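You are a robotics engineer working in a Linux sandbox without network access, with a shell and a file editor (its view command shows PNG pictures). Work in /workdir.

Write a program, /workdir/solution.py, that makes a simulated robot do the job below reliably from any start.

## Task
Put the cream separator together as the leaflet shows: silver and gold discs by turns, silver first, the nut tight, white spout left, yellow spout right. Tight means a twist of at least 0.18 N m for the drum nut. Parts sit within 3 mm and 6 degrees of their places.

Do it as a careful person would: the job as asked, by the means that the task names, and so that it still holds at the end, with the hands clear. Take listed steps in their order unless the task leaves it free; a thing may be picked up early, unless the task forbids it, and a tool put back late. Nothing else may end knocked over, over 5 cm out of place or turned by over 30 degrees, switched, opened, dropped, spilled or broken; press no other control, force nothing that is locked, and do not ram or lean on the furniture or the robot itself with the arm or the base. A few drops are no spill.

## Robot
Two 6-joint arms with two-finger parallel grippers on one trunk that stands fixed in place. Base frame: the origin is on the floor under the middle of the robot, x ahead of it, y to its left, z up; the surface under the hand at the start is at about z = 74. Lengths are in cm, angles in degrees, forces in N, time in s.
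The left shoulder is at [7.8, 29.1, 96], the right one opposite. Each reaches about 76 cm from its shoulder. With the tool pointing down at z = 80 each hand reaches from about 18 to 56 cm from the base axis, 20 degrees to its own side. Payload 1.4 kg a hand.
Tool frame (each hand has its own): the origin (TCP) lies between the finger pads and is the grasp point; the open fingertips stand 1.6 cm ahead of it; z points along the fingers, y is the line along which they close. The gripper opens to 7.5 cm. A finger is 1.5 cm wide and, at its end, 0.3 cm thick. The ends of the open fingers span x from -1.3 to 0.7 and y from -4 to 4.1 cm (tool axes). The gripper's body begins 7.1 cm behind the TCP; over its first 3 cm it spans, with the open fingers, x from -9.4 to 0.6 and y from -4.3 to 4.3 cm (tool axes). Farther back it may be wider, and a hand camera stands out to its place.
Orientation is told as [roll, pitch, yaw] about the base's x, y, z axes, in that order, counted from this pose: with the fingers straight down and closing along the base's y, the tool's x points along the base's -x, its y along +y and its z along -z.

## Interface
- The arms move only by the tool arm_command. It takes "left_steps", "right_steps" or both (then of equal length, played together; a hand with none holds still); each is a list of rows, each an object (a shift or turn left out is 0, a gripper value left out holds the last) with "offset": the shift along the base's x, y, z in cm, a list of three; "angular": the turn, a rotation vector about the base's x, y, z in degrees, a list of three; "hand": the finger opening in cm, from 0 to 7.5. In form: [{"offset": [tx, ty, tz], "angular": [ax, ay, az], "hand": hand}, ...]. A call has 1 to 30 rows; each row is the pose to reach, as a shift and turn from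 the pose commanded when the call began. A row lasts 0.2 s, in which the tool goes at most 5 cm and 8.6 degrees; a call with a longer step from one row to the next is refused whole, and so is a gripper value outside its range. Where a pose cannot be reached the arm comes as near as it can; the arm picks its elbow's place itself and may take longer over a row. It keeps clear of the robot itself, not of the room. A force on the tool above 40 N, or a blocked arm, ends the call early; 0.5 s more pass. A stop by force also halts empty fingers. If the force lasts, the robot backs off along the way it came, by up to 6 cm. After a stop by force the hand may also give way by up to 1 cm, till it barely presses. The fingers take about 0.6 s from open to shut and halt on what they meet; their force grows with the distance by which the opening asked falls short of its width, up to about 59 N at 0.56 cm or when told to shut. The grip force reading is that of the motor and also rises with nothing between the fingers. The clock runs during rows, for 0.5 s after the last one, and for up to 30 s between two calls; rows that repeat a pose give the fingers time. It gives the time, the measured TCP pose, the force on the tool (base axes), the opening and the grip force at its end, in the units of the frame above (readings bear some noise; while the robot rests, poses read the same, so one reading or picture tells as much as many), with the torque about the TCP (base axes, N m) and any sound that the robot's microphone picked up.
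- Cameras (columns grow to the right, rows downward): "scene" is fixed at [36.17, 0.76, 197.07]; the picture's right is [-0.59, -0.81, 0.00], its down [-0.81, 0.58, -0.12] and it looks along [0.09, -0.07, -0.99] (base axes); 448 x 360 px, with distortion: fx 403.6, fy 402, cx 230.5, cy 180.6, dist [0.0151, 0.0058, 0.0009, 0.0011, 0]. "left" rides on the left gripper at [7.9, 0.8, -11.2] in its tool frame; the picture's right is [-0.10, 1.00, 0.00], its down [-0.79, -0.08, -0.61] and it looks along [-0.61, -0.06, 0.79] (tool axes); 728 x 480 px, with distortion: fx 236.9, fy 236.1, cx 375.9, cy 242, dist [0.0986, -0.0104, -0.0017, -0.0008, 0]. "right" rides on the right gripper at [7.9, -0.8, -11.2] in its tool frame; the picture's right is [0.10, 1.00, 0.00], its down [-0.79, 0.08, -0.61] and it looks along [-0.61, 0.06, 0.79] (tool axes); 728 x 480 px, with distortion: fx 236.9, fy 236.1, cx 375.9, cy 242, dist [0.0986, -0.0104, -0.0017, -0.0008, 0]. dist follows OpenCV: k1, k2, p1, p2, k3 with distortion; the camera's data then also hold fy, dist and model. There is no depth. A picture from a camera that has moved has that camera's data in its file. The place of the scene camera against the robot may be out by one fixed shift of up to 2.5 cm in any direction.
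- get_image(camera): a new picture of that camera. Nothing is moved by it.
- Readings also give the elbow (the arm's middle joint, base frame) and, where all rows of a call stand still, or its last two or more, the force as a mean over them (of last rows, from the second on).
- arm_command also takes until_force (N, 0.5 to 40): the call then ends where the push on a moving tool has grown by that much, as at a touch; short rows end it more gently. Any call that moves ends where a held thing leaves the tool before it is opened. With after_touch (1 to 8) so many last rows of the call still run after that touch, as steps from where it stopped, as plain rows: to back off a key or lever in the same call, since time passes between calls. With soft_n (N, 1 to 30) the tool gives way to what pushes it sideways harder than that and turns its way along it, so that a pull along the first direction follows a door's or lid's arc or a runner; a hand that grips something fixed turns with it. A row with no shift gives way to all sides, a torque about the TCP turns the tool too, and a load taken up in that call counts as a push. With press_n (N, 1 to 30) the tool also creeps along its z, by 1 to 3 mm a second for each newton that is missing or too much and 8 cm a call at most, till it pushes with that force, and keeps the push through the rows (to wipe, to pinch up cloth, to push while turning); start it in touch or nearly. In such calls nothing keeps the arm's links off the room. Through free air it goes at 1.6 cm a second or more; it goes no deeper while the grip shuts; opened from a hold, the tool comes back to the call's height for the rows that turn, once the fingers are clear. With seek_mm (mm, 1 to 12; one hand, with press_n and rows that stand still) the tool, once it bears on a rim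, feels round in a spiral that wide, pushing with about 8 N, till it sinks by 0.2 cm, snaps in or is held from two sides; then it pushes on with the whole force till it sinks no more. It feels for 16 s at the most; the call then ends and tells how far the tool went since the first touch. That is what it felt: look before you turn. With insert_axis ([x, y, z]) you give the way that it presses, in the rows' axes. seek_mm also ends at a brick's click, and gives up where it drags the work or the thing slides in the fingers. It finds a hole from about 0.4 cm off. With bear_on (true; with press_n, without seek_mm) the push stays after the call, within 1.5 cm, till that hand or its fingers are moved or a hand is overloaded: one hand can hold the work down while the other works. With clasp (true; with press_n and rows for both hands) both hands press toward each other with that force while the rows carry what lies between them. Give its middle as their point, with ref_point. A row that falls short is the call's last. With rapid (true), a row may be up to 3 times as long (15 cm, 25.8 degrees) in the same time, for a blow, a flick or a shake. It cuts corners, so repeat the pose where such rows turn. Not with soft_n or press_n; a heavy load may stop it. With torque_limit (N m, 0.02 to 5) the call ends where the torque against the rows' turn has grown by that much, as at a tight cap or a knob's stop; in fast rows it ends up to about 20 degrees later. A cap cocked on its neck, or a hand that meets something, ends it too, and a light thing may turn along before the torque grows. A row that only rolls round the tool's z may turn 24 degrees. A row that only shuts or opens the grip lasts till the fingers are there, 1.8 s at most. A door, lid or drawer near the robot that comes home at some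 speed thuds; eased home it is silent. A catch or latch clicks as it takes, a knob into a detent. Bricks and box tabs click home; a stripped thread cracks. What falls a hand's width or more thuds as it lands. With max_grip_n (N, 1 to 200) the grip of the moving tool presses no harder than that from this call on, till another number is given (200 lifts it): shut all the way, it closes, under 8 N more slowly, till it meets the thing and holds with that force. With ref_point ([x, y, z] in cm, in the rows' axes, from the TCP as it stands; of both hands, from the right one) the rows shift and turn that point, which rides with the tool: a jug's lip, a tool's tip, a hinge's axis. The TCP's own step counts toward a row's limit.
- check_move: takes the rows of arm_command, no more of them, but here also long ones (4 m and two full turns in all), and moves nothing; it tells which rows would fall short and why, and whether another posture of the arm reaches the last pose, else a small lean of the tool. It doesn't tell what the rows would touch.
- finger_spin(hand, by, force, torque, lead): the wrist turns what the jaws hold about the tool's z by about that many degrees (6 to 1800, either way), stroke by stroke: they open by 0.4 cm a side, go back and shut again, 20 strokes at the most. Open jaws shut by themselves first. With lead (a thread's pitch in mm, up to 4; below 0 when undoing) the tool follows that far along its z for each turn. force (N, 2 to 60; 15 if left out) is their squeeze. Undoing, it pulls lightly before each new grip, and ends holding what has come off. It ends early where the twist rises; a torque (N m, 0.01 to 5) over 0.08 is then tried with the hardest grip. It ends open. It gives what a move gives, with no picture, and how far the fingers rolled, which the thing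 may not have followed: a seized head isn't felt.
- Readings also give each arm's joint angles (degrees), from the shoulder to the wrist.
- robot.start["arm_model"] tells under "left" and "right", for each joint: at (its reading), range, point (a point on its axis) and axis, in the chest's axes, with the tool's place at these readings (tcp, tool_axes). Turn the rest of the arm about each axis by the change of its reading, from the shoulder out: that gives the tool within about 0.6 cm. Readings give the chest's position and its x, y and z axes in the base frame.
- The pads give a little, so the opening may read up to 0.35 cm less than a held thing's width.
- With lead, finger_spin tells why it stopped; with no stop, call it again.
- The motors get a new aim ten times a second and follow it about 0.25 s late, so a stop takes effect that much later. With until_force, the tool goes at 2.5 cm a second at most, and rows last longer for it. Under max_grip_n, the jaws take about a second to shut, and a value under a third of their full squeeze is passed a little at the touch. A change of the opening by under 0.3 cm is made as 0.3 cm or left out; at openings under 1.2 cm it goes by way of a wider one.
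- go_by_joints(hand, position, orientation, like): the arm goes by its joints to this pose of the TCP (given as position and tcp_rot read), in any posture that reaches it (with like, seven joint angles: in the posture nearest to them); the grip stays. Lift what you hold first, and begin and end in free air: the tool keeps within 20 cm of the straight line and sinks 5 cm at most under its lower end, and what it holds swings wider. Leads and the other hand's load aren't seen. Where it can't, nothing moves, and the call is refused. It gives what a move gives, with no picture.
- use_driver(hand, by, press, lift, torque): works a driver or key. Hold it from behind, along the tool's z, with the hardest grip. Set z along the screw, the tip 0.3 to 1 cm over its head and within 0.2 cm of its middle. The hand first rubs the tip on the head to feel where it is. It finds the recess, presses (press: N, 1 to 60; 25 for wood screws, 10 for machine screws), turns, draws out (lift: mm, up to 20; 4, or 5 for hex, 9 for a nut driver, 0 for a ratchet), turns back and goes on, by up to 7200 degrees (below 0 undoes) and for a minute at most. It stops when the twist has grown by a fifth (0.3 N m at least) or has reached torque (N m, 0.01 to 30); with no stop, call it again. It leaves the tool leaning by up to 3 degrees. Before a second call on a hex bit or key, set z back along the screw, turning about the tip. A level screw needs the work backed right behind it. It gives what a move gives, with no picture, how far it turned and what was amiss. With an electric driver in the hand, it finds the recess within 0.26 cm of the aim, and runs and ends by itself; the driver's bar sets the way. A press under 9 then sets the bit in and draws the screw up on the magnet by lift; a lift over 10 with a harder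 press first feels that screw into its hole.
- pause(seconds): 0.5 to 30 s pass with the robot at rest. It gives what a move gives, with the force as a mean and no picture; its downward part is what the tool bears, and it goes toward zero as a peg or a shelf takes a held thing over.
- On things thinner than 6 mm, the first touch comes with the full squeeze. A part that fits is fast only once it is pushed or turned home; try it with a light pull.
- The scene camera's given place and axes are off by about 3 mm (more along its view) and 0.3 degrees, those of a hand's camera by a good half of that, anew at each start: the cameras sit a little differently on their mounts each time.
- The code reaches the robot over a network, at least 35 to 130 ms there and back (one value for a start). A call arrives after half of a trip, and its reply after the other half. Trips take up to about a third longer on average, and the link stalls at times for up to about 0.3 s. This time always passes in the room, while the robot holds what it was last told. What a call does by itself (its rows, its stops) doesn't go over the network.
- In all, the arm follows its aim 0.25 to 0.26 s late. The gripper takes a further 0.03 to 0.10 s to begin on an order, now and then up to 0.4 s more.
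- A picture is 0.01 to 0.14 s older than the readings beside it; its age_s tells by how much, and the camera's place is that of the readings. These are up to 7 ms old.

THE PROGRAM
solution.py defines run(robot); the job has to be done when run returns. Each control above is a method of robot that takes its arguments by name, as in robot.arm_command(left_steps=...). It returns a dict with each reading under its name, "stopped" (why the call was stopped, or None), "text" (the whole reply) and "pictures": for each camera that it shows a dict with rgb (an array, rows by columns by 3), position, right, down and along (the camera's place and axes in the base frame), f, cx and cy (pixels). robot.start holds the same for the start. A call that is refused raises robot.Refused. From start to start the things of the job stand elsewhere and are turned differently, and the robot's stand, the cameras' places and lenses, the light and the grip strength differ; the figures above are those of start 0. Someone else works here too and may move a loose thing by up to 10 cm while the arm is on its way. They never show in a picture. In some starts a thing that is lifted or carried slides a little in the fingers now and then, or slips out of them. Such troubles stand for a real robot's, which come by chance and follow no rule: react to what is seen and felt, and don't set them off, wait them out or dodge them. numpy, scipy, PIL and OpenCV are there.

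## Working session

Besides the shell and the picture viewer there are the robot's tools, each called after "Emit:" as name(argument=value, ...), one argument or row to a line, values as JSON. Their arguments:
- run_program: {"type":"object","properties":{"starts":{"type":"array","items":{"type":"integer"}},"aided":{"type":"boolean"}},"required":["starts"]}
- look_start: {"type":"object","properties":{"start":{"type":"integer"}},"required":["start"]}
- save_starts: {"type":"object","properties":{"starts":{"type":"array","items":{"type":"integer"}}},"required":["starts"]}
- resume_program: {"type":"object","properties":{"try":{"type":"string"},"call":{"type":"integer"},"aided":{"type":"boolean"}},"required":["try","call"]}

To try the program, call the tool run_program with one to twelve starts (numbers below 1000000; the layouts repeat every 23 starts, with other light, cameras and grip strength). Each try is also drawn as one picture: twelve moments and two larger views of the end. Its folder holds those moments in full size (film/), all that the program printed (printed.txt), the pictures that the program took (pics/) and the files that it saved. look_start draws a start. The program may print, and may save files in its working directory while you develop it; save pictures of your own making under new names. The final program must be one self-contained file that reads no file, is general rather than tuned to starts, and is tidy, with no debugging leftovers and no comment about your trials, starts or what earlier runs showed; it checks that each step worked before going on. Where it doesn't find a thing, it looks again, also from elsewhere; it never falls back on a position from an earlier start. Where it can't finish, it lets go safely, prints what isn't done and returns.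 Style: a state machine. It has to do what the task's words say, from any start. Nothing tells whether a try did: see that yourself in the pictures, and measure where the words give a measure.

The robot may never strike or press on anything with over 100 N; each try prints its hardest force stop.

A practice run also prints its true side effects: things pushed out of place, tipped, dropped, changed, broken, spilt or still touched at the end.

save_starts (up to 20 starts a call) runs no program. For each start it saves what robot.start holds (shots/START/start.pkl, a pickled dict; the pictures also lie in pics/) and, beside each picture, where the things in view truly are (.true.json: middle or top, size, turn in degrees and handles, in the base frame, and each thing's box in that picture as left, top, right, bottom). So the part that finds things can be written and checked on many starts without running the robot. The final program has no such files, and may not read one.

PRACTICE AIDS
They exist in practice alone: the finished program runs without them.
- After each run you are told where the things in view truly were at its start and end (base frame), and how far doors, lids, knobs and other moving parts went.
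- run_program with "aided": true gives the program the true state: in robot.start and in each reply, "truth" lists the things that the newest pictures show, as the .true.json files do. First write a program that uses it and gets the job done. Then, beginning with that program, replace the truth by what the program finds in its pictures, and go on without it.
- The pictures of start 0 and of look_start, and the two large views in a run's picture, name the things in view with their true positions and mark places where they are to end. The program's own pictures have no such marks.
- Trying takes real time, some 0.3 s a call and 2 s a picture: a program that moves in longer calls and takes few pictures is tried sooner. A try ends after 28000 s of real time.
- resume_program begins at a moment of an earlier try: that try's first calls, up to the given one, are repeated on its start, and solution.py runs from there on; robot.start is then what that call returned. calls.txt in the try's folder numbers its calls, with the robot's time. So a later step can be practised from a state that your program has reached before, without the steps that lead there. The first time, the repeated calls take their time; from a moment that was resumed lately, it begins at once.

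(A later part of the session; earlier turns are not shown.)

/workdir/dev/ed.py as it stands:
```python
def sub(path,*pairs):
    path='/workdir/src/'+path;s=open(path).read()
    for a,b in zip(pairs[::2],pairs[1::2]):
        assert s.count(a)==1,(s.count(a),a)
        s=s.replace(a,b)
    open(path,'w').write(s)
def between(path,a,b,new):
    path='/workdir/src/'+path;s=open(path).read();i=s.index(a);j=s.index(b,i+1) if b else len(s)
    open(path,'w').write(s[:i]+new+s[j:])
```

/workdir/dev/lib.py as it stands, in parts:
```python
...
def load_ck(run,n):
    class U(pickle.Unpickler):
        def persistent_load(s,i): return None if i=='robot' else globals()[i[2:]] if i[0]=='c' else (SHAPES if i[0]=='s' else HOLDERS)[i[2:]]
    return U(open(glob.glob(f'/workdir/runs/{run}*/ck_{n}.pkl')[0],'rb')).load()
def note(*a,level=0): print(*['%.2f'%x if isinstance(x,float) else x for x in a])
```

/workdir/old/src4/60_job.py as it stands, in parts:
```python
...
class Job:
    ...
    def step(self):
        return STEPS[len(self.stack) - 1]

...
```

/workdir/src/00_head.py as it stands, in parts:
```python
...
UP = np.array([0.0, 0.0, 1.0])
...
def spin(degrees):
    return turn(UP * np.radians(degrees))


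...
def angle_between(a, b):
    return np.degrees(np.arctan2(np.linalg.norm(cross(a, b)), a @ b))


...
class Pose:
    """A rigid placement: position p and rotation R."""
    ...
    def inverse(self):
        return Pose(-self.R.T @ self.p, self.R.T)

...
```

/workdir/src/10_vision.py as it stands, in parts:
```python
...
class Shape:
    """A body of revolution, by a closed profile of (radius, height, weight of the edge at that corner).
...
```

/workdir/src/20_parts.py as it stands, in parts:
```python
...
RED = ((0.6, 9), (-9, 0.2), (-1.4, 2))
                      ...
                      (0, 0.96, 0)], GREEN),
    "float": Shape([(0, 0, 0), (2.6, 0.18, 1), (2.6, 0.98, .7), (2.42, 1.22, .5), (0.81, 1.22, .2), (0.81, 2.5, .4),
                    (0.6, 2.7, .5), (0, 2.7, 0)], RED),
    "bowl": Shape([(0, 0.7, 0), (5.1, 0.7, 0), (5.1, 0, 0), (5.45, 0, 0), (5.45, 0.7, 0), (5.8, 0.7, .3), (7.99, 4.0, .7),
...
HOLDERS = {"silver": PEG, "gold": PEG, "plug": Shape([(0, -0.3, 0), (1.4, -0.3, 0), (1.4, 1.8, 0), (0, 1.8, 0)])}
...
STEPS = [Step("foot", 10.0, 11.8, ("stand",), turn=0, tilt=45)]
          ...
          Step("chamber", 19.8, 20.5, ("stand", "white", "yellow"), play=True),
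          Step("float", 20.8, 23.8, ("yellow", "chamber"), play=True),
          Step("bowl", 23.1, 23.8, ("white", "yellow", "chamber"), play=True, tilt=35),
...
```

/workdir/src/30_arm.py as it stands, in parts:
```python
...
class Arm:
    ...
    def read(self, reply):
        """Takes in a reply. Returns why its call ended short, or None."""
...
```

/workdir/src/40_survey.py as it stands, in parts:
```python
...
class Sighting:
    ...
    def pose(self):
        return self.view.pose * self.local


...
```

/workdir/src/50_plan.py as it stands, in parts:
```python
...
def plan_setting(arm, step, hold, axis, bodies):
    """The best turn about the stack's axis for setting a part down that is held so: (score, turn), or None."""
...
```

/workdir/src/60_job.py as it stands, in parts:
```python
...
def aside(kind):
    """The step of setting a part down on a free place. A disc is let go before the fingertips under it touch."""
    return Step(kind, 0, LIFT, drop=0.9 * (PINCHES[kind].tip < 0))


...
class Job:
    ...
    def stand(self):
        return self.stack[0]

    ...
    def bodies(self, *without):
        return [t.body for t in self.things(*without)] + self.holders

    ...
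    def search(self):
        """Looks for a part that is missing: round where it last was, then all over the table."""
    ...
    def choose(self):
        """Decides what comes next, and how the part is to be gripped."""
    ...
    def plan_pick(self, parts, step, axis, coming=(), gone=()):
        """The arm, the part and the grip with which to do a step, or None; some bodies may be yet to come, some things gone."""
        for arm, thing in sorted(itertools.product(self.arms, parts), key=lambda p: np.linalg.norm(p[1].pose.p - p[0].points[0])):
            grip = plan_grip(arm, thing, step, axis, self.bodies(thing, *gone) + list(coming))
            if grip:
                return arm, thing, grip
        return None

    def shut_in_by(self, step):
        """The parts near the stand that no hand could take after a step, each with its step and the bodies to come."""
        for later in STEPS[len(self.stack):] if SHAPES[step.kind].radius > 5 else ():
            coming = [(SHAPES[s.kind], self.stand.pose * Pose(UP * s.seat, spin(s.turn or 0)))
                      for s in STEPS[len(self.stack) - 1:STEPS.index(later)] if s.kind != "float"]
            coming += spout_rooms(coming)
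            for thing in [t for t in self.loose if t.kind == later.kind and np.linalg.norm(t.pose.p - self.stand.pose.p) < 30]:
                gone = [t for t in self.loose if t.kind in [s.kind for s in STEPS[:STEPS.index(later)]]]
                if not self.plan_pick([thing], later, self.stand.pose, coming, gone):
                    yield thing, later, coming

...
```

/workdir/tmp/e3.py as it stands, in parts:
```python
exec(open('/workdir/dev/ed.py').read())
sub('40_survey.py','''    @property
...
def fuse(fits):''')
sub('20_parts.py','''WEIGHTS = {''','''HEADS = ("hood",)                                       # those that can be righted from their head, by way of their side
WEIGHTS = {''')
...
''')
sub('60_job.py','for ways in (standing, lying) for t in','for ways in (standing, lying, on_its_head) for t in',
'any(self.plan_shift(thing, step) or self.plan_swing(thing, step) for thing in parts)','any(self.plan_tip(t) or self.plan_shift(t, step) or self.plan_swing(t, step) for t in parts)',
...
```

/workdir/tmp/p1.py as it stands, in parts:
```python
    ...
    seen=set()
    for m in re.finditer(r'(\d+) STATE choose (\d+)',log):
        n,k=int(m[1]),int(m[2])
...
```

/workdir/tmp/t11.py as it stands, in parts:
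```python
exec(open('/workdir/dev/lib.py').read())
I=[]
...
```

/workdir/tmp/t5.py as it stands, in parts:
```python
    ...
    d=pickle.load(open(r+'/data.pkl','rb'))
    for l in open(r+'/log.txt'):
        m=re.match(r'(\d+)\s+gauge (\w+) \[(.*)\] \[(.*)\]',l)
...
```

```bash
cd /workdir; export OMP_NUM_THREADS=1 OPENBLAS_NUM_THREADS=1; cat > tmp/e4.py <<'E'
exec(open('/workdir/dev/ed.py').read())
sub('20_parts.py','''    "float": Shape([(0, 0, 0), (2.6, 0.18, 1), (2.6, 0.98, .7), (2.42, 1.22, .5), (0.81, 1.22, .2), (0.81, 2.5, .4),
                    (0.6, 2.7, .5), (0, 2.7, 0)], RED),''','''    "float": Shape([(0, 0, 0), (2.62, 0.12, 1), (2.62, 0.99, .7), (2.46, 1.26, .5), (0.81, 1.26, .2), (0.81, 2.53, .4),
                    (0.63, 2.75, .5), (0, 2.75, 0)], RED),''',
'''("yellow", "chamber"), play=True),''','''("yellow", "chamber"), play=True, tilt=35),''')
sub('60_job.py','''                if not self.plan_pick([thing], later, self.stand.pose, coming, gone):
''','''                ends = (later, self.stand.pose), (aside(thing.kind), thing.home or thing.pose)
                if not any(self.plan_pick([thing], *end, coming, gone) for end in ends[:1 + (thing.kind not in HOLDERS)]):
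''')
E
python3 tmp/e4.py; cat > tmp/t12.py <<'E'
import sys,re
exec(open('/workdir/dev/lib.py').read())
for run in sys.argv[1:]:
    r=glob.glob(f'/workdir/runs/{run}*')[0];L=open(r+'/log.txt').read()
    n=int(re.search(r'(\d+) STATE choose',L)[1]);job=load_ck(run,n);m=re.search(r'stand at \[(.*?)\] (\S+)',L)
    job.stand.pose=Pose(np.array(m[1].split(),float),spin(float(m[2])));job.floor=None;job.tight=True;out=[];t0=time.time()
    try:
        for st in STEPS[:13]:
            t=[x for x in job.loose if x.kind==st.kind][0];job.loose.remove(t);t.pose=job.stand.pose*Pose(UP*(st.seat if st.kind!='nut' else 18.2));job.stack.append(t)
        for k in range(14):
            s=job.choose()
            if s!=job.pick: break
            arm,t,g=job.plan;se=plan_setting(arm,job.step,g.inverse(),job.axis,job.bodies(t));tilt=angle_between(-UP,g.axis)
            t.pose=job.axis*Pose(UP*job.step.seat,spin(se[1]))
            if job.step.bases: job.loose.remove(t);job.stack.append(t);out.append('%s%s%.0f'%(t.kind[0],arm.hand[0].upper(),tilt))
            else: out.append('(%s%s%.0f>%.0f,%.0f)'%(t.kind[0],arm.hand[0].upper(),tilt,*t.pose.p[:2]))
        out.append(s.__name__)
    except Exception as e: out.append('FAIL '+repr(e))
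    print(run[-3:],' '.join(out),'%.0fs'%(time.time()-t0),flush=True)
E
python3 tmp/t12.py $(ls runs | grep ^057) > tmp/o1 2>&1 & python3 tmp/t12.py $(ls runs | grep ^054 | grep -v -E "131|133|137") > tmp/o2 2>&1; wait; cat tmp/o1 tmp/o2
```

```text
139 (fR25>50,0) wR15 yR15 cR60 fL20 bR35 pR40 finish 26s
140 wR5 yR15 cR45 fR10 (bR65>42,-52) bR25 pR35 finish 28s
141 (fR35>58,-4) wR20 yR15 cR60 fR35 bR25 pR35 finish 27s
142 wR10 yR15 cR40 fR35 bR35 pR35 finish 16s
143 wR10 yR15 cR35 fR30 bR35 pR35 finish 23s
144 wR15 yR15 cR35 (fR40>46,-29) fR15 (bR50>34,-53) bR20 pR35 finish 36s
145 (fR20>53,-5) wR10 yR15 cR40 fR25 (bR50>42,-46) bR20 pR35 finish 37s
146 wR0 yR15 cR45 fR15 (bR45>40,-52) bR25 pR35 finish 28s
147 wR20 yR15 cR40 fR15 (bR45>32,-58) bR25 pR35 finish 21s
148 (fR25>51,1) wR15 yR15 cR35 fL25 bR30 pR35 finish 26s
149 wR20 yR15 cR45 fR35 (bR70>47,-52) bR25 pR35 finish 22s
150 wR20 yR15 cR45 fR10 (bR70>51,-30) bR25 pR35 finish 27s
127 wR20 yR15 cR45 fR15 (bR70>51,-30) bR25 pR35 finish 30s
128 wR10 yR15 cR60 fR15 (bR50>40,-51) bR25 pR35 finish 31s
129 (fR25>51,-1) wR15 yR15 cR40 fR30 bR30 pR35 finish 31s
130 wR20 yR5 cR60 (fR50>50,-26) fR15 (bR45>50,-26) bR20 pR35 finish 37s
132 (fR15>52,-8) wR20 yR15 cR35 fR15 bR25 pR35 finish 32s
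134 wR25 yR15 cR35 (fR0>51,-25) fR15 (bR55>51,-25) bR25 pR35 finish 29s
135 wR20 yR15 cR25 fR15 bR25 pR35 finish 18s
136 wR20 yR15 cR40 fR35 bR35 pR35 finish 26s
138 wR15 yR15 cR50 fR15 bR35 pR40 finish 21s
```

```bash
cd /workdir; ls; wc -l src/*.py; df -h . | tail -1; cat dev/mk.sh; cat dev/rec.py; grep -n "note(" src/*.py | wc -l
```

```text
__pycache__
dev
old
pics
runs
shots
solution.py
src
start0
tmp
   115 src/00_head.py
   404 src/10_vision.py
   114 src/20_parts.py
   272 src/30_arm.py
   343 src/40_survey.py
   291 src/50_plan.py
   806 src/60_job.py
  2345 total
/dev/vda        252G   18G   64G  22% /
#!/bin/bash
# mk.sh 'python lines'
cat /workdir/src/*.py /workdir/dev/rec.py > /workdir/solution.py; echo "$1" >> /workdir/solution.py; python3 -m py_compile /workdir/solution.py


import pickle, time, os, sys, glob, traceback, types
np.set_printoptions(suppress=True, linewidth=200, precision=2)
LOG=open('log.txt','w')
def note(*a,level=0):
    s=' '.join('%.2f'%x if isinstance(x,float) else str(x) for x in a)
    LOG.write('%d %s\n'%(len(REC.log)+REC.base,s));LOG.flush()
    if level==0: print(s)
RAW=open('rgb.bin','wb')
class Kept:
    def __init__(s,a): s.at=RAW.tell();s.shape=a.shape;RAW.write(np.ascontiguousarray(a).tobytes());RAW.flush()
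    def __reduce__(s): return np.memmap,(os.path.abspath('rgb.bin'),'uint8','r',s.at,s.shape)
class Rec:
    """dev only: records calls and pictures"""
    def __init__(s, robot):
        s.r=robot; s.start=robot.start; s.Refused=robot.Refused; s.log=[]; s.pics=[]; s.last=robot.start; s.base=0
    def __getattr__(s, name):
        def f(**k):
            r=getattr(s.r,name)(**k)
            if 'left_position' in r: s.last=r
            s.log.append((name,k,{a:b for a,b in r.items() if a!='pictures'}))
            if name=='get_image': s.pics.append(dict(cam=k['camera'],pic=dict(r['pictures'][k['camera']],rgb=Kept(r['pictures'][k['camera']]['rgb'])),truth=r.get('truth'),call=len(s.log)+s.base,read={a:b for a,b in s.last.items() if a not in('pictures','truth')}))
            return r
        return f
    def save(s, **more):
        pickle.dump(dict(log=s.log,pics=s.pics,start=s.start,**more),open('data.pkl','wb'))
class Pk(pickle.Pickler):
    def persistent_id(s,o):
        if o is REC: return 'robot'
        if isinstance(o,type) and o.__name__ in CLASSES: return 'c:'+o.__name__
        if isinstance(o,Shape):
            for k,v in SHAPES.items():
                if v is o: return 's:'+k
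            for k,v in HOLDERS.items():
                if v is o: return 'h:'+k
class Upk(pickle.Unpickler):
    def persistent_load(s,i):
        return REC if i=='robot' else globals()[i[2:]] if i[0]=='c' else (SHAPES if i[0]=='s' else HOLDERS)[i[2:]]
CLASSES=('Job','Arm','Thing','Pose','View','Floor','Fit','Trace','Sighting','Step','Pinch')
_look=Arm.look
def look(self):
    v=_look(self);p=REC.pics[-1];p.update(pose=(v.pose.p,v.pose.R),tool=(self.pose.p,self.pose.R),opening=self.opening,state=JOB.state.__name__,n=len(JOB.stack),
        things=[(t.kind,t.pose.p,t.pose.R) for t in JOB.things()],held=self.load and (self.load.kind,self.hold.p,self.hold.R));v.index=len(REC.pics)-1
    return v
Arm.look=look
_fit=Fit.__init__
def fitinit(self,view,group,*a,**k):
    _fit(self,view,group,*a,**k)
    if hasattr(view,'index') and JOB.state.__name__!='survey': REC.pics[view.index].setdefault('fits',[]).append((round(self.match,2),np.vstack([t.pixels for t in self.traces]).astype(np.float32)))
Fit.__init__=fitinit
_send=Arm.send
LAG=[]
def send(self,path,*a,**k):
    r=_send(self,path,*a,**k)
    if self.load and not r and JOB.state.__name__ in('carry','line_up'):
        tool,pts,ax=self.chain(self.q);LAG.append((self.load.kind,np.cross(ax,(tool*self.hold)(self.load.shape.middle)-pts)[:,2]/100/STIFFNESS,self.sent-self.q))
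    return r
Arm.send=send
RESUME=None;STOP=None;HOOK=None
def run(robot):
    global REC,JOB
    REC=Rec(robot)
    if RESUME:
        opts=[(Upk(open(glob.glob('/workdir/runs/%s*/ck_%d.pkl'%r)[0],'rb')).load(),r[1]) for r in (RESUME if isinstance(RESUME,list) else [RESUME])]
        JOB,REC.base=min(opts,key=lambda o:sum(np.linalg.norm(a.chain(a.q)[0].p-robot.start[a.hand+'_position']) for a in o[0].arms));del opts
    else: JOB=Job(REC)
    job=JOB
    if HOOK: HOOK(job)
    _set=Job.__setattr__
    def setter(self,k,v):
        _set(self,k,v)
        if k=='state' and v:
            n=len(REC.log)+REC.base;Pk(open('ck_%d.pkl'%n,'wb')).dump(self);note('STATE',v.__name__,len(self.stack),'pic',len(REC.pics),level=1)
            if STOP and STOP(self): _set(self,k,None)
    Job.__setattr__=setter
    try: job.run()
    except Exception: print(traceback.format_exc()[-900:])
    REC.save(lag=LAG);print('calls',len(REC.log),'pics',len(REC.pics),'cpu %.0f'%time.process_time(),'MB',__import__('resource').getrusage(0).ru_maxrss//1024)
28
```

```bash
cd /workdir; cat src/00_head.py src/10_vision.py
```

```text
"""Assembles the cream separator: a state machine over look, pick, place and check steps."""
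import copy
import itertools
from collections import Counter, namedtuple
from contextlib import suppress
from functools import cached_property

import cv2
import numpy as np
from scipy.linalg import block_diag
from scipy.ndimage import map_coordinates
from scipy.spatial.transform import Rotation

UP = np.array([0.0, 0.0, 1.0])
TOOL_DOWN = np.diag([-1.0, 1.0, -1.0])


class Trouble(Exception):
    """A step did not go as planned."""


class NoWay(Trouble):
    """An arm can't get to a place; it hasn't set out."""


# ---------------------------------------------------------------- geometry

def unit(v):
    return v / np.linalg.norm(v, axis=-1, keepdims=True)


def cross(a, b):
    return np.array([a[1] * b[2] - a[2] * b[1], a[2] * b[0] - a[0] * b[2], a[0] * b[1] - a[1] * b[0]])


def turn(w):
    """Rotation matrix of a rotation vector (radians)."""
    return cv2.Rodrigues(np.asarray(w, float))[0]


def turn_vector(R):
    return Rotation.from_matrix(R).as_rotvec()


def squared_up(axes):
    """The rotation matrix whose columns come nearest to three axes."""
    u, _, v = np.linalg.svd(np.array(axes, float).T)
    return u @ v


def spin(degrees):
    return turn(UP * np.radians(degrees))


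def turn_onto(a, b):
    """The shortest rotation that takes direction a to direction b."""
    w = cross(a, b)
    s = np.linalg.norm(w)
    return np.eye(3) if s < 1e-9 else turn(w / s * np.arctan2(s, a @ b))


def heading(v):
    return np.degrees(np.arctan2(v[1], v[0]))


def level(degrees):
    return np.array([np.cos(np.radians(degrees)), np.sin(np.radians(degrees)), 0.0])


def wrap(degrees, period=360.0):
    return (degrees + period / 2) % period - period / 2


def angle_between(a, b):
    return np.degrees(np.arctan2(np.linalg.norm(cross(a, b)), a @ b))


def tool_axes(azimuth, tilt, roll=0.0):
    """The tool leaning from straight down toward an azimuth, then rolled about the fingers."""
    return Rotation.from_euler("zyz", [roll, -tilt, azimuth], degrees=True).as_matrix() @ TOOL_DOWN


class Pose:
    """A rigid placement: position p and rotation R."""

    def __init__(self, p=(0, 0, 0), R=None):
        self.p = np.array(p, float)
        self.R = np.eye(3) if R is None else np.array(R, float)

    def __mul__(self, other):
        return Pose(self.p + self.R @ other.p, self.R @ other.R)

    def __call__(self, points):
        return np.asarray(points, float) @ self.R.T + self.p

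    def inverse(self):
        return Pose(-self.R.T @ self.p, self.R.T)

    def shifted(self, d):
        return Pose(self.p + np.asarray(d, float), self.R)

    def turned(self, R, about):
        return Pose(about + R @ (self.p - about), R @ self.R)

    def toward(self, other, share):
        w = turn_vector(other.R @ self.R.T)
        return Pose(self.p + share * (other.p - self.p), turn(share * w) @ self.R)

    @property
    def axis(self):
        return self.R[:, 2]

    @property
    def yaw(self):
        return heading(self.R[:, 0])


# ---------------------------------------------------------------- pictures and edge fitting

# Outline of the left hand in its own picture, shut and wide open; the right hand is its mirror image.
FINGER_OUTLINES = np.array([
    [[[375, 209], [380, 225], [385, 330], [313, 330], [317, 300], [365, 238]],
     [[314, 214], [320, 228], [319, 360], [207, 328], [215, 313], [288, 243]]],
    [[[378, 209], [372, 222], [372, 330], [445, 330], [432, 287], [388, 237]],
     [[441, 203], [438, 215], [449, 330], [577, 330], [540, 292], [470, 238]]]], float)
PALM_OUTLINE = np.array([[205, 318], [585, 305], [585, 480], [205, 480]], float)
FINE = 4096     # to save memory, tones and grains are kept as whole numbers, so many to the unit


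class View:
    """One picture with its lens and the pose of its camera (x right, y down, z along)."""

    def __init__(self, picture, hand=None, opening=None):
        rgb = np.ascontiguousarray(picture["rgb"])
        self.focal = np.array([picture["f"], picture.get("fy", picture["f"])], float)
        self.centre = np.array([picture["cx"], picture["cy"]], float)
        self.dist = np.array(picture.get("dist", np.zeros(5)), float)
        self.pose = Pose(picture["position"], squared_up([picture["right"], picture["down"], picture["along"]]))
        self.size = np.array(rgb.shape[1::-1])
        self.white = max(float(np.percentile(rgb[::4, ::4, 1], 90)), 100.0)
        r, g, b = cv2.split(cv2.GaussianBlur(rgb.astype(np.float32), (0, 0), 0.5) * (FINE / self.white))
        self.tone = cv2.merge([(r + g + b) / 3, 0.9 * (r - g), 0.7 * ((r + g) / 2 - b)]).astype(np.int16)
        self.free = np.ones(rgb.shape[:2], np.uint8)
        if hand:
            for outline in [f[0] + opening / 7.5 * (f[1] - f[0]) for f in FINGER_OUTLINES] + [PALM_OUTLINE]:
                outline = outline if hand == "left" else outline * [-1, 1] + [2 * self.centre[0], 0]
                cv2.fillPoly(self.free, [np.round(outline).astype(np.int32)], 0)
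            self.free = cv2.erode(self.free, np.ones((9, 9), np.uint8))
        self.free[:3], self.free[-3:], self.free[:, :3], self.free[:, -3:] = 0, 0, 0, 0
        self.smooth = cv2.GaussianBlur(rgb, (0, 0), 1.0)

    @cached_property
    def grain(self):
        """At each pixel, the doubled direction of the edge there; its length tells how clear the edge is."""
        gx, gy = (cv2.Sobel(self.tone, cv2.CV_32F, *d, scale=1.5 / 8) for d in ((1, 0), (0, 1)))
        xx, xy, yy = (gx * gx).sum(2), (gx * gy).sum(2), (gy * gy).sum(2)
        energy = xx + yy + (0.07 * (self.tone[..., 0] + np.float32(0.2 * FINE))) ** 2
        return cv2.GaussianBlur(np.dstack([xx - yy, 2 * xy]) * (FINE / energy[..., None]), (0, 0), 0.8).astype(np.int16)

    def likeness(self, colour, pixels):
        """How well some pixels keep within a colour's three ranges, from 0 to 1."""
        r, g, b = np.moveaxis(self.lookup(self.smooth, pixels).astype(np.float32) + 4, -1, 0)
        out = 1.0
        for hue, (low, high), soft in zip(np.log([r / g, b / g, (r + g + b) / 3 / self.white]), colour, (0.08, 0.12, 0.3)):
            out = out * np.clip(0.5 + np.minimum(hue - low, high - hue) / (2 * soft), 0, 1)
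        return out

    def project(self, points):
        """Pixels of points in the base frame; what lies outside the lens's field gets a far pixel."""
        c = (points - self.pose.p) @ self.pose.R
        depth = np.maximum(c[..., 2], 1e-3)
        x, y = c[..., 0] / depth, c[..., 1] / depth
        r2 = np.minimum(x * x + y * y, 4.0)
        k1, k2, p1, p2, k3 = self.dist
        k = 1 + r2 * (k1 + r2 * (k2 + r2 * k3))
        uv = np.stack([x * k + 2 * p1 * x * y + p2 * (r2 + 2 * x * x),
                       y * k + 2 * p2 * x * y + p1 * (r2 + 2 * y * y)], -1)
        return np.where(r2[..., None] < 4.0, uv * self.focal + self.centre, -1e3)

    def sees(self, pixels):
        i = np.clip(np.round(pixels).astype(int), 0, self.size - 1)
        return self.free[i[..., 1], i[..., 0]] > 0

    def pixel_size(self, point):
        """About how many centimetres a pixel spans at that point."""
        return max((point - self.pose.p) @ self.pose.axis, 4.0) / self.focal[0]

    @staticmethod
    def lookup(image, pixels):
        """Bilinear values of an image at an array of pixels of any shape."""
        flat = pixels.reshape(-1, 2)
        padded = np.zeros((len(flat) // 512 * 512 + 512, 2), np.float32)
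        padded[:len(flat)] = flat
        out = cv2.remap(image, padded.reshape(-1, 512, 2), None, cv2.INTER_LINEAR, borderMode=cv2.BORDER_REPLICATE)
        return out.reshape(len(padded), -1)[:len(flat)].reshape(pixels.shape[:-1] + image.shape[2:])

    def share(self, colour, points):
        """The mean likeness to a colour over the last axis of some points, and the part of them in sight."""
        pixels = self.project(points)
        seen = self.sees(pixels)
        return (self.likeness(colour, pixels) * seen).sum(-1) / (seen.sum(-1) + 1e-6), seen.mean(-1)

    def edge_peaks(self, pixels, normals, reach):
        """For each point: the offsets of the edges along its normal, and how telling each is (0 to 1)."""
        s = np.arange(-reach - 1.5, reach + 1.6, 0.5)
        line = pixels[:, None] + s[:, None] * normals[:, None]
        side = 1.2 * normals[:, None, ::-1] * [1, -1]
        tone = sum(self.lookup(self.tone, line + k * side) / np.float32(3 * FINE) for k in (-1, 0, 1))
        step = np.linalg.norm(tone[:, 3:] - tone[:, :-3], axis=2)
        clear = self.sees(line)
        a, b, c = step[:, :-2], step[:, 1:-1], step[:, 2:]
        peak = (b > a) & (b >= c) & clear[:, 4:-1] & clear[:, 1:-4]
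        offsets = (s[4:-1] + s[1:-4]) / 2 + 0.25 * (a - c) / np.minimum(a - 2 * b + c, -1e-6) * peak
        faint = 0.06 * ((tone[:, 4:-1, 0] + tone[:, 1:-4, 0]) / 2 + 0.2)
        return offsets, peak * b * b / (b * b + faint * faint)

    def edge_score(self, points, tangents, weights):
        """How well edges through the points, along the tangents, fit the picture; sums over the last axis."""
        pixels = self.project(points)
        t = self.project(points + 0.02 * tangents) - pixels
        t /= np.linalg.norm(t, axis=-1, keepdims=True) + 1e-9
        facing = np.stack([t[..., 1] ** 2 - t[..., 0] ** 2, -2 * t[..., 0] * t[..., 1]], -1)
        weights = weights * self.sees(pixels)
        return (weights * (self.lookup(self.grain, pixels) * facing).sum(-1)).sum(-1) / FINE, weights.sum(-1)


class Shape:
    """A body of revolution, by a closed profile of (radius, height, weight of the edge at that corner).

    Lines (start, end, weight) and rods (start, end, radius, weight) are what tells its turn about its axis."""

    def __init__(self, profile, colour=None, lines=(), rods=(), period=360.0):
        self.profile = np.array(profile, float)
        self.colour, self.period = colour, period
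        self.lines = [(np.array(a, float), np.array(b, float), w) for a, b, w in lines]
        self.rods = [(np.array(a, float), np.array(b, float), r, w) for a, b, r, w in rods]
        self.radius, self.height = self.profile[:, :2].max(0)
        self.middle = UP * self.height / 2
        self.extent = max([np.hypot(self.radius, self.height / 2)] + [np.linalg.norm(b - self.middle) + r for _, b, r, _ in self.rods])

    def laid(self, R):
        """The pose in which the body has some orientation, its middle over the origin and its lowest point level with it."""
        lowest = (self.profile[:, 1] * R[2, 2] - self.profile[:, 0] * np.hypot(*R[:2, 2])).min()
        return Pose([*-(R @ self.middle)[:2], -lowest], R)

    def skin(self, count):
        """Points spread evenly over the surface."""
        corners = self.profile[:, :2]
        areas = np.linalg.norm(np.diff(corners, axis=0), axis=1) * (corners[1:, 0] + corners[:-1, 0])
        edges = np.r_[0, np.cumsum(areas)] / areas.sum()
        r, z = (np.interp((np.arange(count) + 0.5) / count, edges, c) for c in corners.T)
        a = 2.39996 * np.arange(count)
        return np.c_[r * np.cos(a), r * np.sin(a), z]

    @cached_property
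    def landmarks(self):
        """A few points that span the body."""
        return np.vstack([self.skin(14)] + [rod[:2] for rod in self.rods])

    @cached_property
    def balls(self):
        """Centres and radii of small balls that stand for the body when it is carried."""
        out = [np.c_[self.skin(160), np.zeros(160)]]
        out += [np.c_[np.linspace(a, b, 6), np.full(6, r)] for a, b, r, _ in self.rods]
        return np.vstack(out)

    @cached_property
    def distance_map(self):
        solid = np.zeros((int(20 * (self.height + 4)), int(20 * (self.radius + 2))), np.uint8)
        cv2.fillPoly(solid, [np.round(20 * (self.profile[:, :2] + [0, 2])).astype(np.int32)], 1)
        return (cv2.distanceTransform(1 - solid, cv2.DIST_L2, 5) - cv2.distanceTransform(solid, cv2.DIST_L2, 5)) / 20

    def distance(self, points):
        """Signed distance of points in the body's frame from its surface."""
        place = np.stack([np.hypot(points[..., 0], points[..., 1]), points[..., 2] + 2], -1)
        inside = np.clip(place, 0, [self.radius + 1.9, self.height + 3.9])
        out = View.lookup(self.distance_map, 20 * inside) + 0.8 * np.linalg.norm(place - inside, axis=-1)
        for a, b, r, _ in self.rods:
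            u = np.clip((points - a) @ (b - a) / ((b - a) @ (b - a)), 0, 1)
            out = np.minimum(out, np.linalg.norm(points - a - u[..., None] * (b - a), axis=-1) - r)
        return out

    def hides(self, eye, points):
        """Which points lie behind the body as seen from the eye (all in the body's frame)."""
        (r0, z0), (r1, z1) = self.profile[:, :2].T, np.roll(self.profile[:, :2], -1, 0).T
        z1 = np.where(abs(z1 - z0) < 1e-3, z0 + 1e-3, z1)
        d = unit(eye - points)
        slope = (r1 - r0) / (z1 - z0)
        r = r0 + slope * (points[:, 2:] - z0)
        dr = slope * d[:, 2:]
        a = (d[:, :2] ** 2).sum(1)[:, None] - dr * dr
        b = (d[:, :2] * points[:, :2]).sum(1)[:, None] - r * dr
        c = (points[:, :2] ** 2).sum(1)[:, None] - r * r
        det = b * b - a * c
        root = np.sqrt(np.maximum(det, 0))
        far = np.linalg.norm(eye - points, axis=1)[:, None]
        hidden = np.zeros(len(points), bool)
        for sign in (-1, 1):
            t = (-b + sign * root) / np.where(abs(a) < 1e-9, 1e-9, a)
            u = (points[:, 2:] + t * d[:, 2:] - z0) / (z1 - z0)
            hidden |= ((det > 0) & (t > 0.08) & (t < far) & (u >= 0) & (u <= 1)).any(1)
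        return hidden

    def rods_hide(self, eye, points):
        """The same for its rods."""
        behind, d = np.zeros(len(points), bool), unit(eye - points)
        for a, b, r, _ in self.rods:
            to = np.linspace(a, b, 10)[:, None] - points
            along = (to * d).sum(2)
            behind |= ((along > r) & (along < np.linalg.norm(eye - points, axis=1)) & ((to * to).sum(2) - along ** 2 < r * r)).any(0)
        return behind

    @staticmethod
    def stroke(a, b, weight, spacing, place=-1.0):
        n = int(np.clip(np.linalg.norm(b - a) / spacing, 2, 40))
        u = (np.arange(n)[:, None] + 0.5) / n
        return np.c_[a + u * (b - a), np.tile(np.r_[unit(b - a), weight], (n, 1)), place + u]

    def round_edges(self, eye, spacing):
        found = []
        far, bearing = np.hypot(eye[0], eye[1]), np.arctan2(eye[1], eye[0])
        for i, (r, z, weight) in enumerate(self.profile):
            if weight > 0:
                n = int(np.clip(2 * np.pi * r / spacing, 12, 140))
                a = bearing + (np.arange(n) + 0.5) * 2 * np.pi / n
                c, s, one = np.cos(a), np.sin(a), np.ones(n)
                found.append(np.c_[r * c, r * s, z * one, -s, c, 0 * one, weight * one, i * one])
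            r1, z1 = self.profile[(i + 1) % len(self.profile), :2]
            grazing = (r - (r1 - r) / (z1 - z) * (z - eye[2])) / (far + 1e-6) if z1 - z > 0.35 else 1.0
            if abs(grazing) < 0.97:
                for a in np.degrees(bearing + np.array([-1, 1]) * np.arccos(grazing)):
                    found.append(self.stroke(r * level(a) + z * UP, r1 * level(a) + z1 * UP, 1.0, spacing, i))
        return found

    def straight_edges(self, eye, spacing):
        found = [self.stroke(a, b, weight, spacing) for a, b, weight in self.lines]
        for a, b, r, weight in self.rods:
            side = r * unit(np.cross(b - a, eye - a))
            found += [self.stroke(a + k * side, b + k * side, weight, spacing) for k in (-1, 1) if weight]
        return found

    def outline(self, eye, spacing, round_edges=True, straight_edges=False):
        """Points, tangents, weights and profile places of the edges that show from the eye."""
        found = np.vstack([np.zeros((0, 8))] + (self.round_edges(eye, spacing) if round_edges else [])
                          + (self.straight_edges(eye, spacing) if straight_edges else []))
        found = found[~self.hides(eye, found[:, :3] + 0.01 * unit(found[:, :3] * [1, 1, 0] + 1e-9))]
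        return found[:, :3], found[:, 3:6], found[:, 6], found[:, 7]


def hidden(eye, points, hiders):
    """Which points some bodies hide from an eye."""
    out = np.zeros(len(points), bool)
    for shape, pose in hiders:
        back = pose.inverse()
        sight = back(eye), back(points[~out])
        out[~out] = shape.hides(*sight) | shape.rods_hide(*sight)
    return out


class Trace:
    """A body's expected edges in one view, and the picture's edges near them."""

    def __init__(self, view, shape, pose, reach, hiders=(), turned=False):
        spacing = 4.0 * view.pixel_size(pose(shape.middle))
        local, tangents, weights, places = shape.outline(pose.inverse()(view.pose.p), spacing, True, turned)
        points = pose(local)
        pixels = view.project(points)
        along = view.project(pose(local + 0.02 * tangents)) - pixels
        keep = view.sees(pixels) & (np.linalg.norm(along, axis=1) > 0.016 / spacing)
        keep[keep] = ~hidden(view.pose.p, points[keep], hiders)
        self.shown = weights[keep].sum() / (weights.sum() + 1e-9)
        self.points, self.pixels, self.weights, self.places = points[keep], pixels[keep], weights[keep], places[keep]
        normals = unit(along[keep])[:, ::-1] * [1, -1]
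        moved = view.project(self.points[:, None] + 0.01 * np.eye(3)) - self.pixels[:, None]
        self.slope = np.einsum("nij,nj->ni", moved, normals) / 0.01
        self.offsets, self.telling = view.edge_peaks(self.pixels, normals, reach)

    def jacobian(self, about):
        """Pixels along each normal per shift of the body and per turn of it about a point."""
        return np.c_[self.slope, np.cross(self.points - about, self.slope)]

    def pull(self, shift, blur):
        """Where the nearby edges draw each point, and how firmly."""
        w = self.telling * np.exp(-0.5 * ((self.offsets - shift[:, None]) / blur) ** 2)
        total = w.sum(1)
        return (w * self.offsets).sum(1) / (total + 1e-9), self.weights * total / (total + 0.25)

    def hits(self):
        """The weight of the expected edges that the picture shows."""
        return float(self.weights @ (self.telling * np.exp(-0.5 * (self.offsets / 0.8) ** 2)).max(1, initial=0))


def spread(across, up, lean, turn_=0.1):
    """Covariance of a pose from how far it may be off: level and upright (cm), lean and turn (degrees)."""
    return np.diag(np.r_[across, across, up, np.radians([lean, lean, turn_])] ** 2)


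def lever(arm):
    """The shift and turn at the end of a lever arm, per shift and turn at its root."""
    return np.block([[np.eye(3), np.cross(arm, np.eye(3))], [np.zeros((3, 3)), np.eye(3)]])


BLURS = (2, 1.3, 0.9, 0.8)
WIDE_BLURS = (8, 5, 3.5, 2.5, 1.8, 1.3, 0.9, 0.8)


class Fit:
    """A rigid group of bodies [(shape, pose in the group)], moved from a guess onto the edges of one picture or more."""

    def __init__(self, view, group, guess, doubt, hiders=(), turned=False, blurs=BLURS, expected=None, more=()):
        self.view, self.more, self.group, self.hiders, self.turned, self.pose = view, more, group, list(hiders), turned, guess
        expected = expected or guess
        prior = np.linalg.inv(doubt)
        for blur in blurs:
            traces = self.trace(2.5 * blur + 0.5)
            slopes = [t.jacobian(self.pose.p) for t in traces]
            off = np.r_[self.pose.p - expected.p, turn_vector(self.pose.R @ expected.R.T)]
            trust = 1 / blur ** 2 / (1 + sum(t.weights.sum() for t in traces) / 150)
            step = np.zeros(6)
            for _ in range(4):
                self.information, pull = np.zeros((6, 6)), -prior @ off
                for t, J in zip(traces, slopes):
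                    aim, w = t.pull(J @ step, blur)
                    self.information += trust * J.T @ (J * w[:, None])
                    pull += trust * J.T @ (w * aim)
                step = np.linalg.solve(self.information + prior, pull)
            self.pose = Pose(self.pose.p + step[:3], turn(step[3:]) @ self.pose.R)
        self.doubt = np.linalg.inv(self.information + prior)
        self.traces = self.trace(2.0)
        self.weight = sum(t.weights.sum() for t in self.traces)
        self.match = sum(t.hits() for t in self.traces) / (self.weight + 5.0)
        self.shown = self.traces[0].shown

    def trace(self, reach):
        bodies = [(shape, self.pose * place) for shape, place in self.group]
        return [Trace(view, *body, reach, self.hiders + [b for b in bodies if b is not body], self.turned)
                for view in (self.view, *self.more) for body in bodies]


def best_fit(view, shape, guesses, doubt, hiders, blurs=BLURS, expected=None):
    """The best of a body's fits from some guesses; the first has a small lead."""
    fits = [Fit(view, [(shape, Pose())], guess, doubt, hiders, True, blurs, expected) for guess in guesses]
    return max(fits, key=lambda fit: fit.match + 0.02 * (fit is fits[0]))


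def turned_about(shape, pose):
    """A pose, and the same turned a little either way if that shows on the body."""
    return [pose] + [pose * Pose(R=spin(angle)) for angle in (-7, -3.5, 3.5, 7) if shape.lines]


def leaning(shape, pose):
    """A slender body's pose tipped a little to each side."""
    return [pose.turned(turn(0.07 * level(a)), pose.p) for a in range(0, 360, 45) if shape.height > 5 * shape.radius]


def shift_scores(view, shape, pose, shifts, hiders):
    """For each of some small shifts of a body: how much of its outline a picture shows, and how much it could."""
    spacing = max(5 * view.pixel_size(pose(shape.middle)), 0.12 * shape.radius)
    local, tangents, weights, _ = shape.outline(pose.inverse()(view.pose.p), spacing)
    keep = ~hidden(view.pose.p, pose(local), hiders)
    points, tangents, weights = pose(local[keep]), tangents[keep] @ pose.R.T, weights[keep]
    t = view.project(points + 0.02 * tangents) - view.project(points)
    t /= np.linalg.norm(t, axis=1, keepdims=True) + 1e-9
    facing = np.c_[t[:, 1] ** 2 - t[:, 0] ** 2, -2 * t[:, 0] * t[:, 1]]
    pixels = view.project(points + shifts[:, None])
    w = weights * view.sees(pixels)
    return np.array([(w * (view.lookup(view.grain, pixels) * facing).sum(2)).sum(1) / FINE, w.sum(1) + 0.2 * weights.sum() + 1])


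def align(view, shape, pose, reach, depth, hiders=()):
    """The pose shifted across the line of sight and along it to where the edges fit best, and that score."""
    sight = unit(pose(shape.middle) - view.pose.p)
    size = view.pixel_size(pose(shape.middle))
    across = unit(np.cross(sight, view.pose.R[:, 1]))
    s = np.arange(-np.ceil(reach / size / 1.3), np.ceil(reach / size / 1.3) + 1) * size * 1.3
    shifts = (s[:, None, None] * across + s[None, :, None] * np.cross(sight, across)).reshape(-1, 3)
    shifts = shifts[np.linalg.norm(shifts, axis=1) < reach + size]
    stride = 1.5 * size * np.linalg.norm(pose.p - view.pose.p) / max(shape.radius, shape.height / 2)
    layers = stride * np.arange(-np.round(depth / stride), np.round(depth / stride) + 1)
    shifts = (shifts + layers[:, None, None] * sight).reshape(-1, 3)
    scores = np.concatenate([np.divide(*shift_scores(view, shape, pose, some, hiders)) for some in np.array_split(shifts, len(shifts) // 800 + 1)])
    return pose.shifted(shifts[scores.argmax()]), scores.max()


def turn_scores(view, shape, pose, turns, hiders=()):
    """Evidence in one picture for each of some turns (degrees) of a body about its own axis."""
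    scores = []
    for angle in turns:
        turned = pose * Pose(R=spin(angle))
        local, tangents, weights, _ = shape.outline(turned.inverse()(view.pose.p), 0.3, False, True)
        points = turned(local)
        total, weight = view.edge_score(points, tangents @ turned.R.T, weights * ~hidden(view.pose.p, points, hiders))
        scores.append(total - 0.15 * weight)
    return np.array(scores)


def colour_peaks(view, shape, rest, area, count):
    """The places in an area (x and y limits) where a body resting as given would best cover its colour."""
    step = float(np.clip(0.2 * shape.radius, 0.4, 0.9))
    x, y = np.meshgrid(np.arange(*area[0], step), np.arange(*area[1], step))
    places = np.stack([x, y, 0 * x], -1)
    middles = places + rest(shape.middle)
    near = view.sees(view.project(middles)) & (np.linalg.norm(middles - view.pose.p, axis=2) < 32 + 4 * shape.radius)
    score = np.zeros(x.shape, np.float32)
    score[near], seen = view.share(shape.colour, places[near][:, None] + rest(0.9 * (shape.skin(36) - shape.middle) + shape.middle))
    near[near] = (score[near] > 0.3) & (seen > 0.55)
    score[~near] = 0
    skin = rest(shape.skin(36)) - rest(shape.middle)
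    sight = unit(middles[near] - view.pose.p)[:, None]
    flat = skin - (skin * sight).sum(2, keepdims=True) * sight
    across = unit(np.cross(sight, UP))
    a = np.radians(np.arange(0, 360, 30))[:, None]
    ways = np.cos(a) * across + np.sin(a) * np.cross(sight, across)
    halo = ways * (np.einsum("nkj,nmj->nkm", ways, flat).max(2, keepdims=True) * 1.1 + 0.6)
    score[near] -= 0.6 * view.share(shape.colour, middles[near][:, None] + halo)[0]
    window = np.ones((2 * int(0.8 * shape.radius / step) + 1,) * 2, np.uint8)
    score += 1e-5 * np.random.default_rng(0).random(score.shape).astype(np.float32)
    peaks = np.argwhere((score == cv2.dilate(score, window)) & (score > 0.2))
    return [rest.shifted(places[i, j]) for i, j in sorted(peaks, key=lambda p: -score[p[0], p[1]])[:count]]
```

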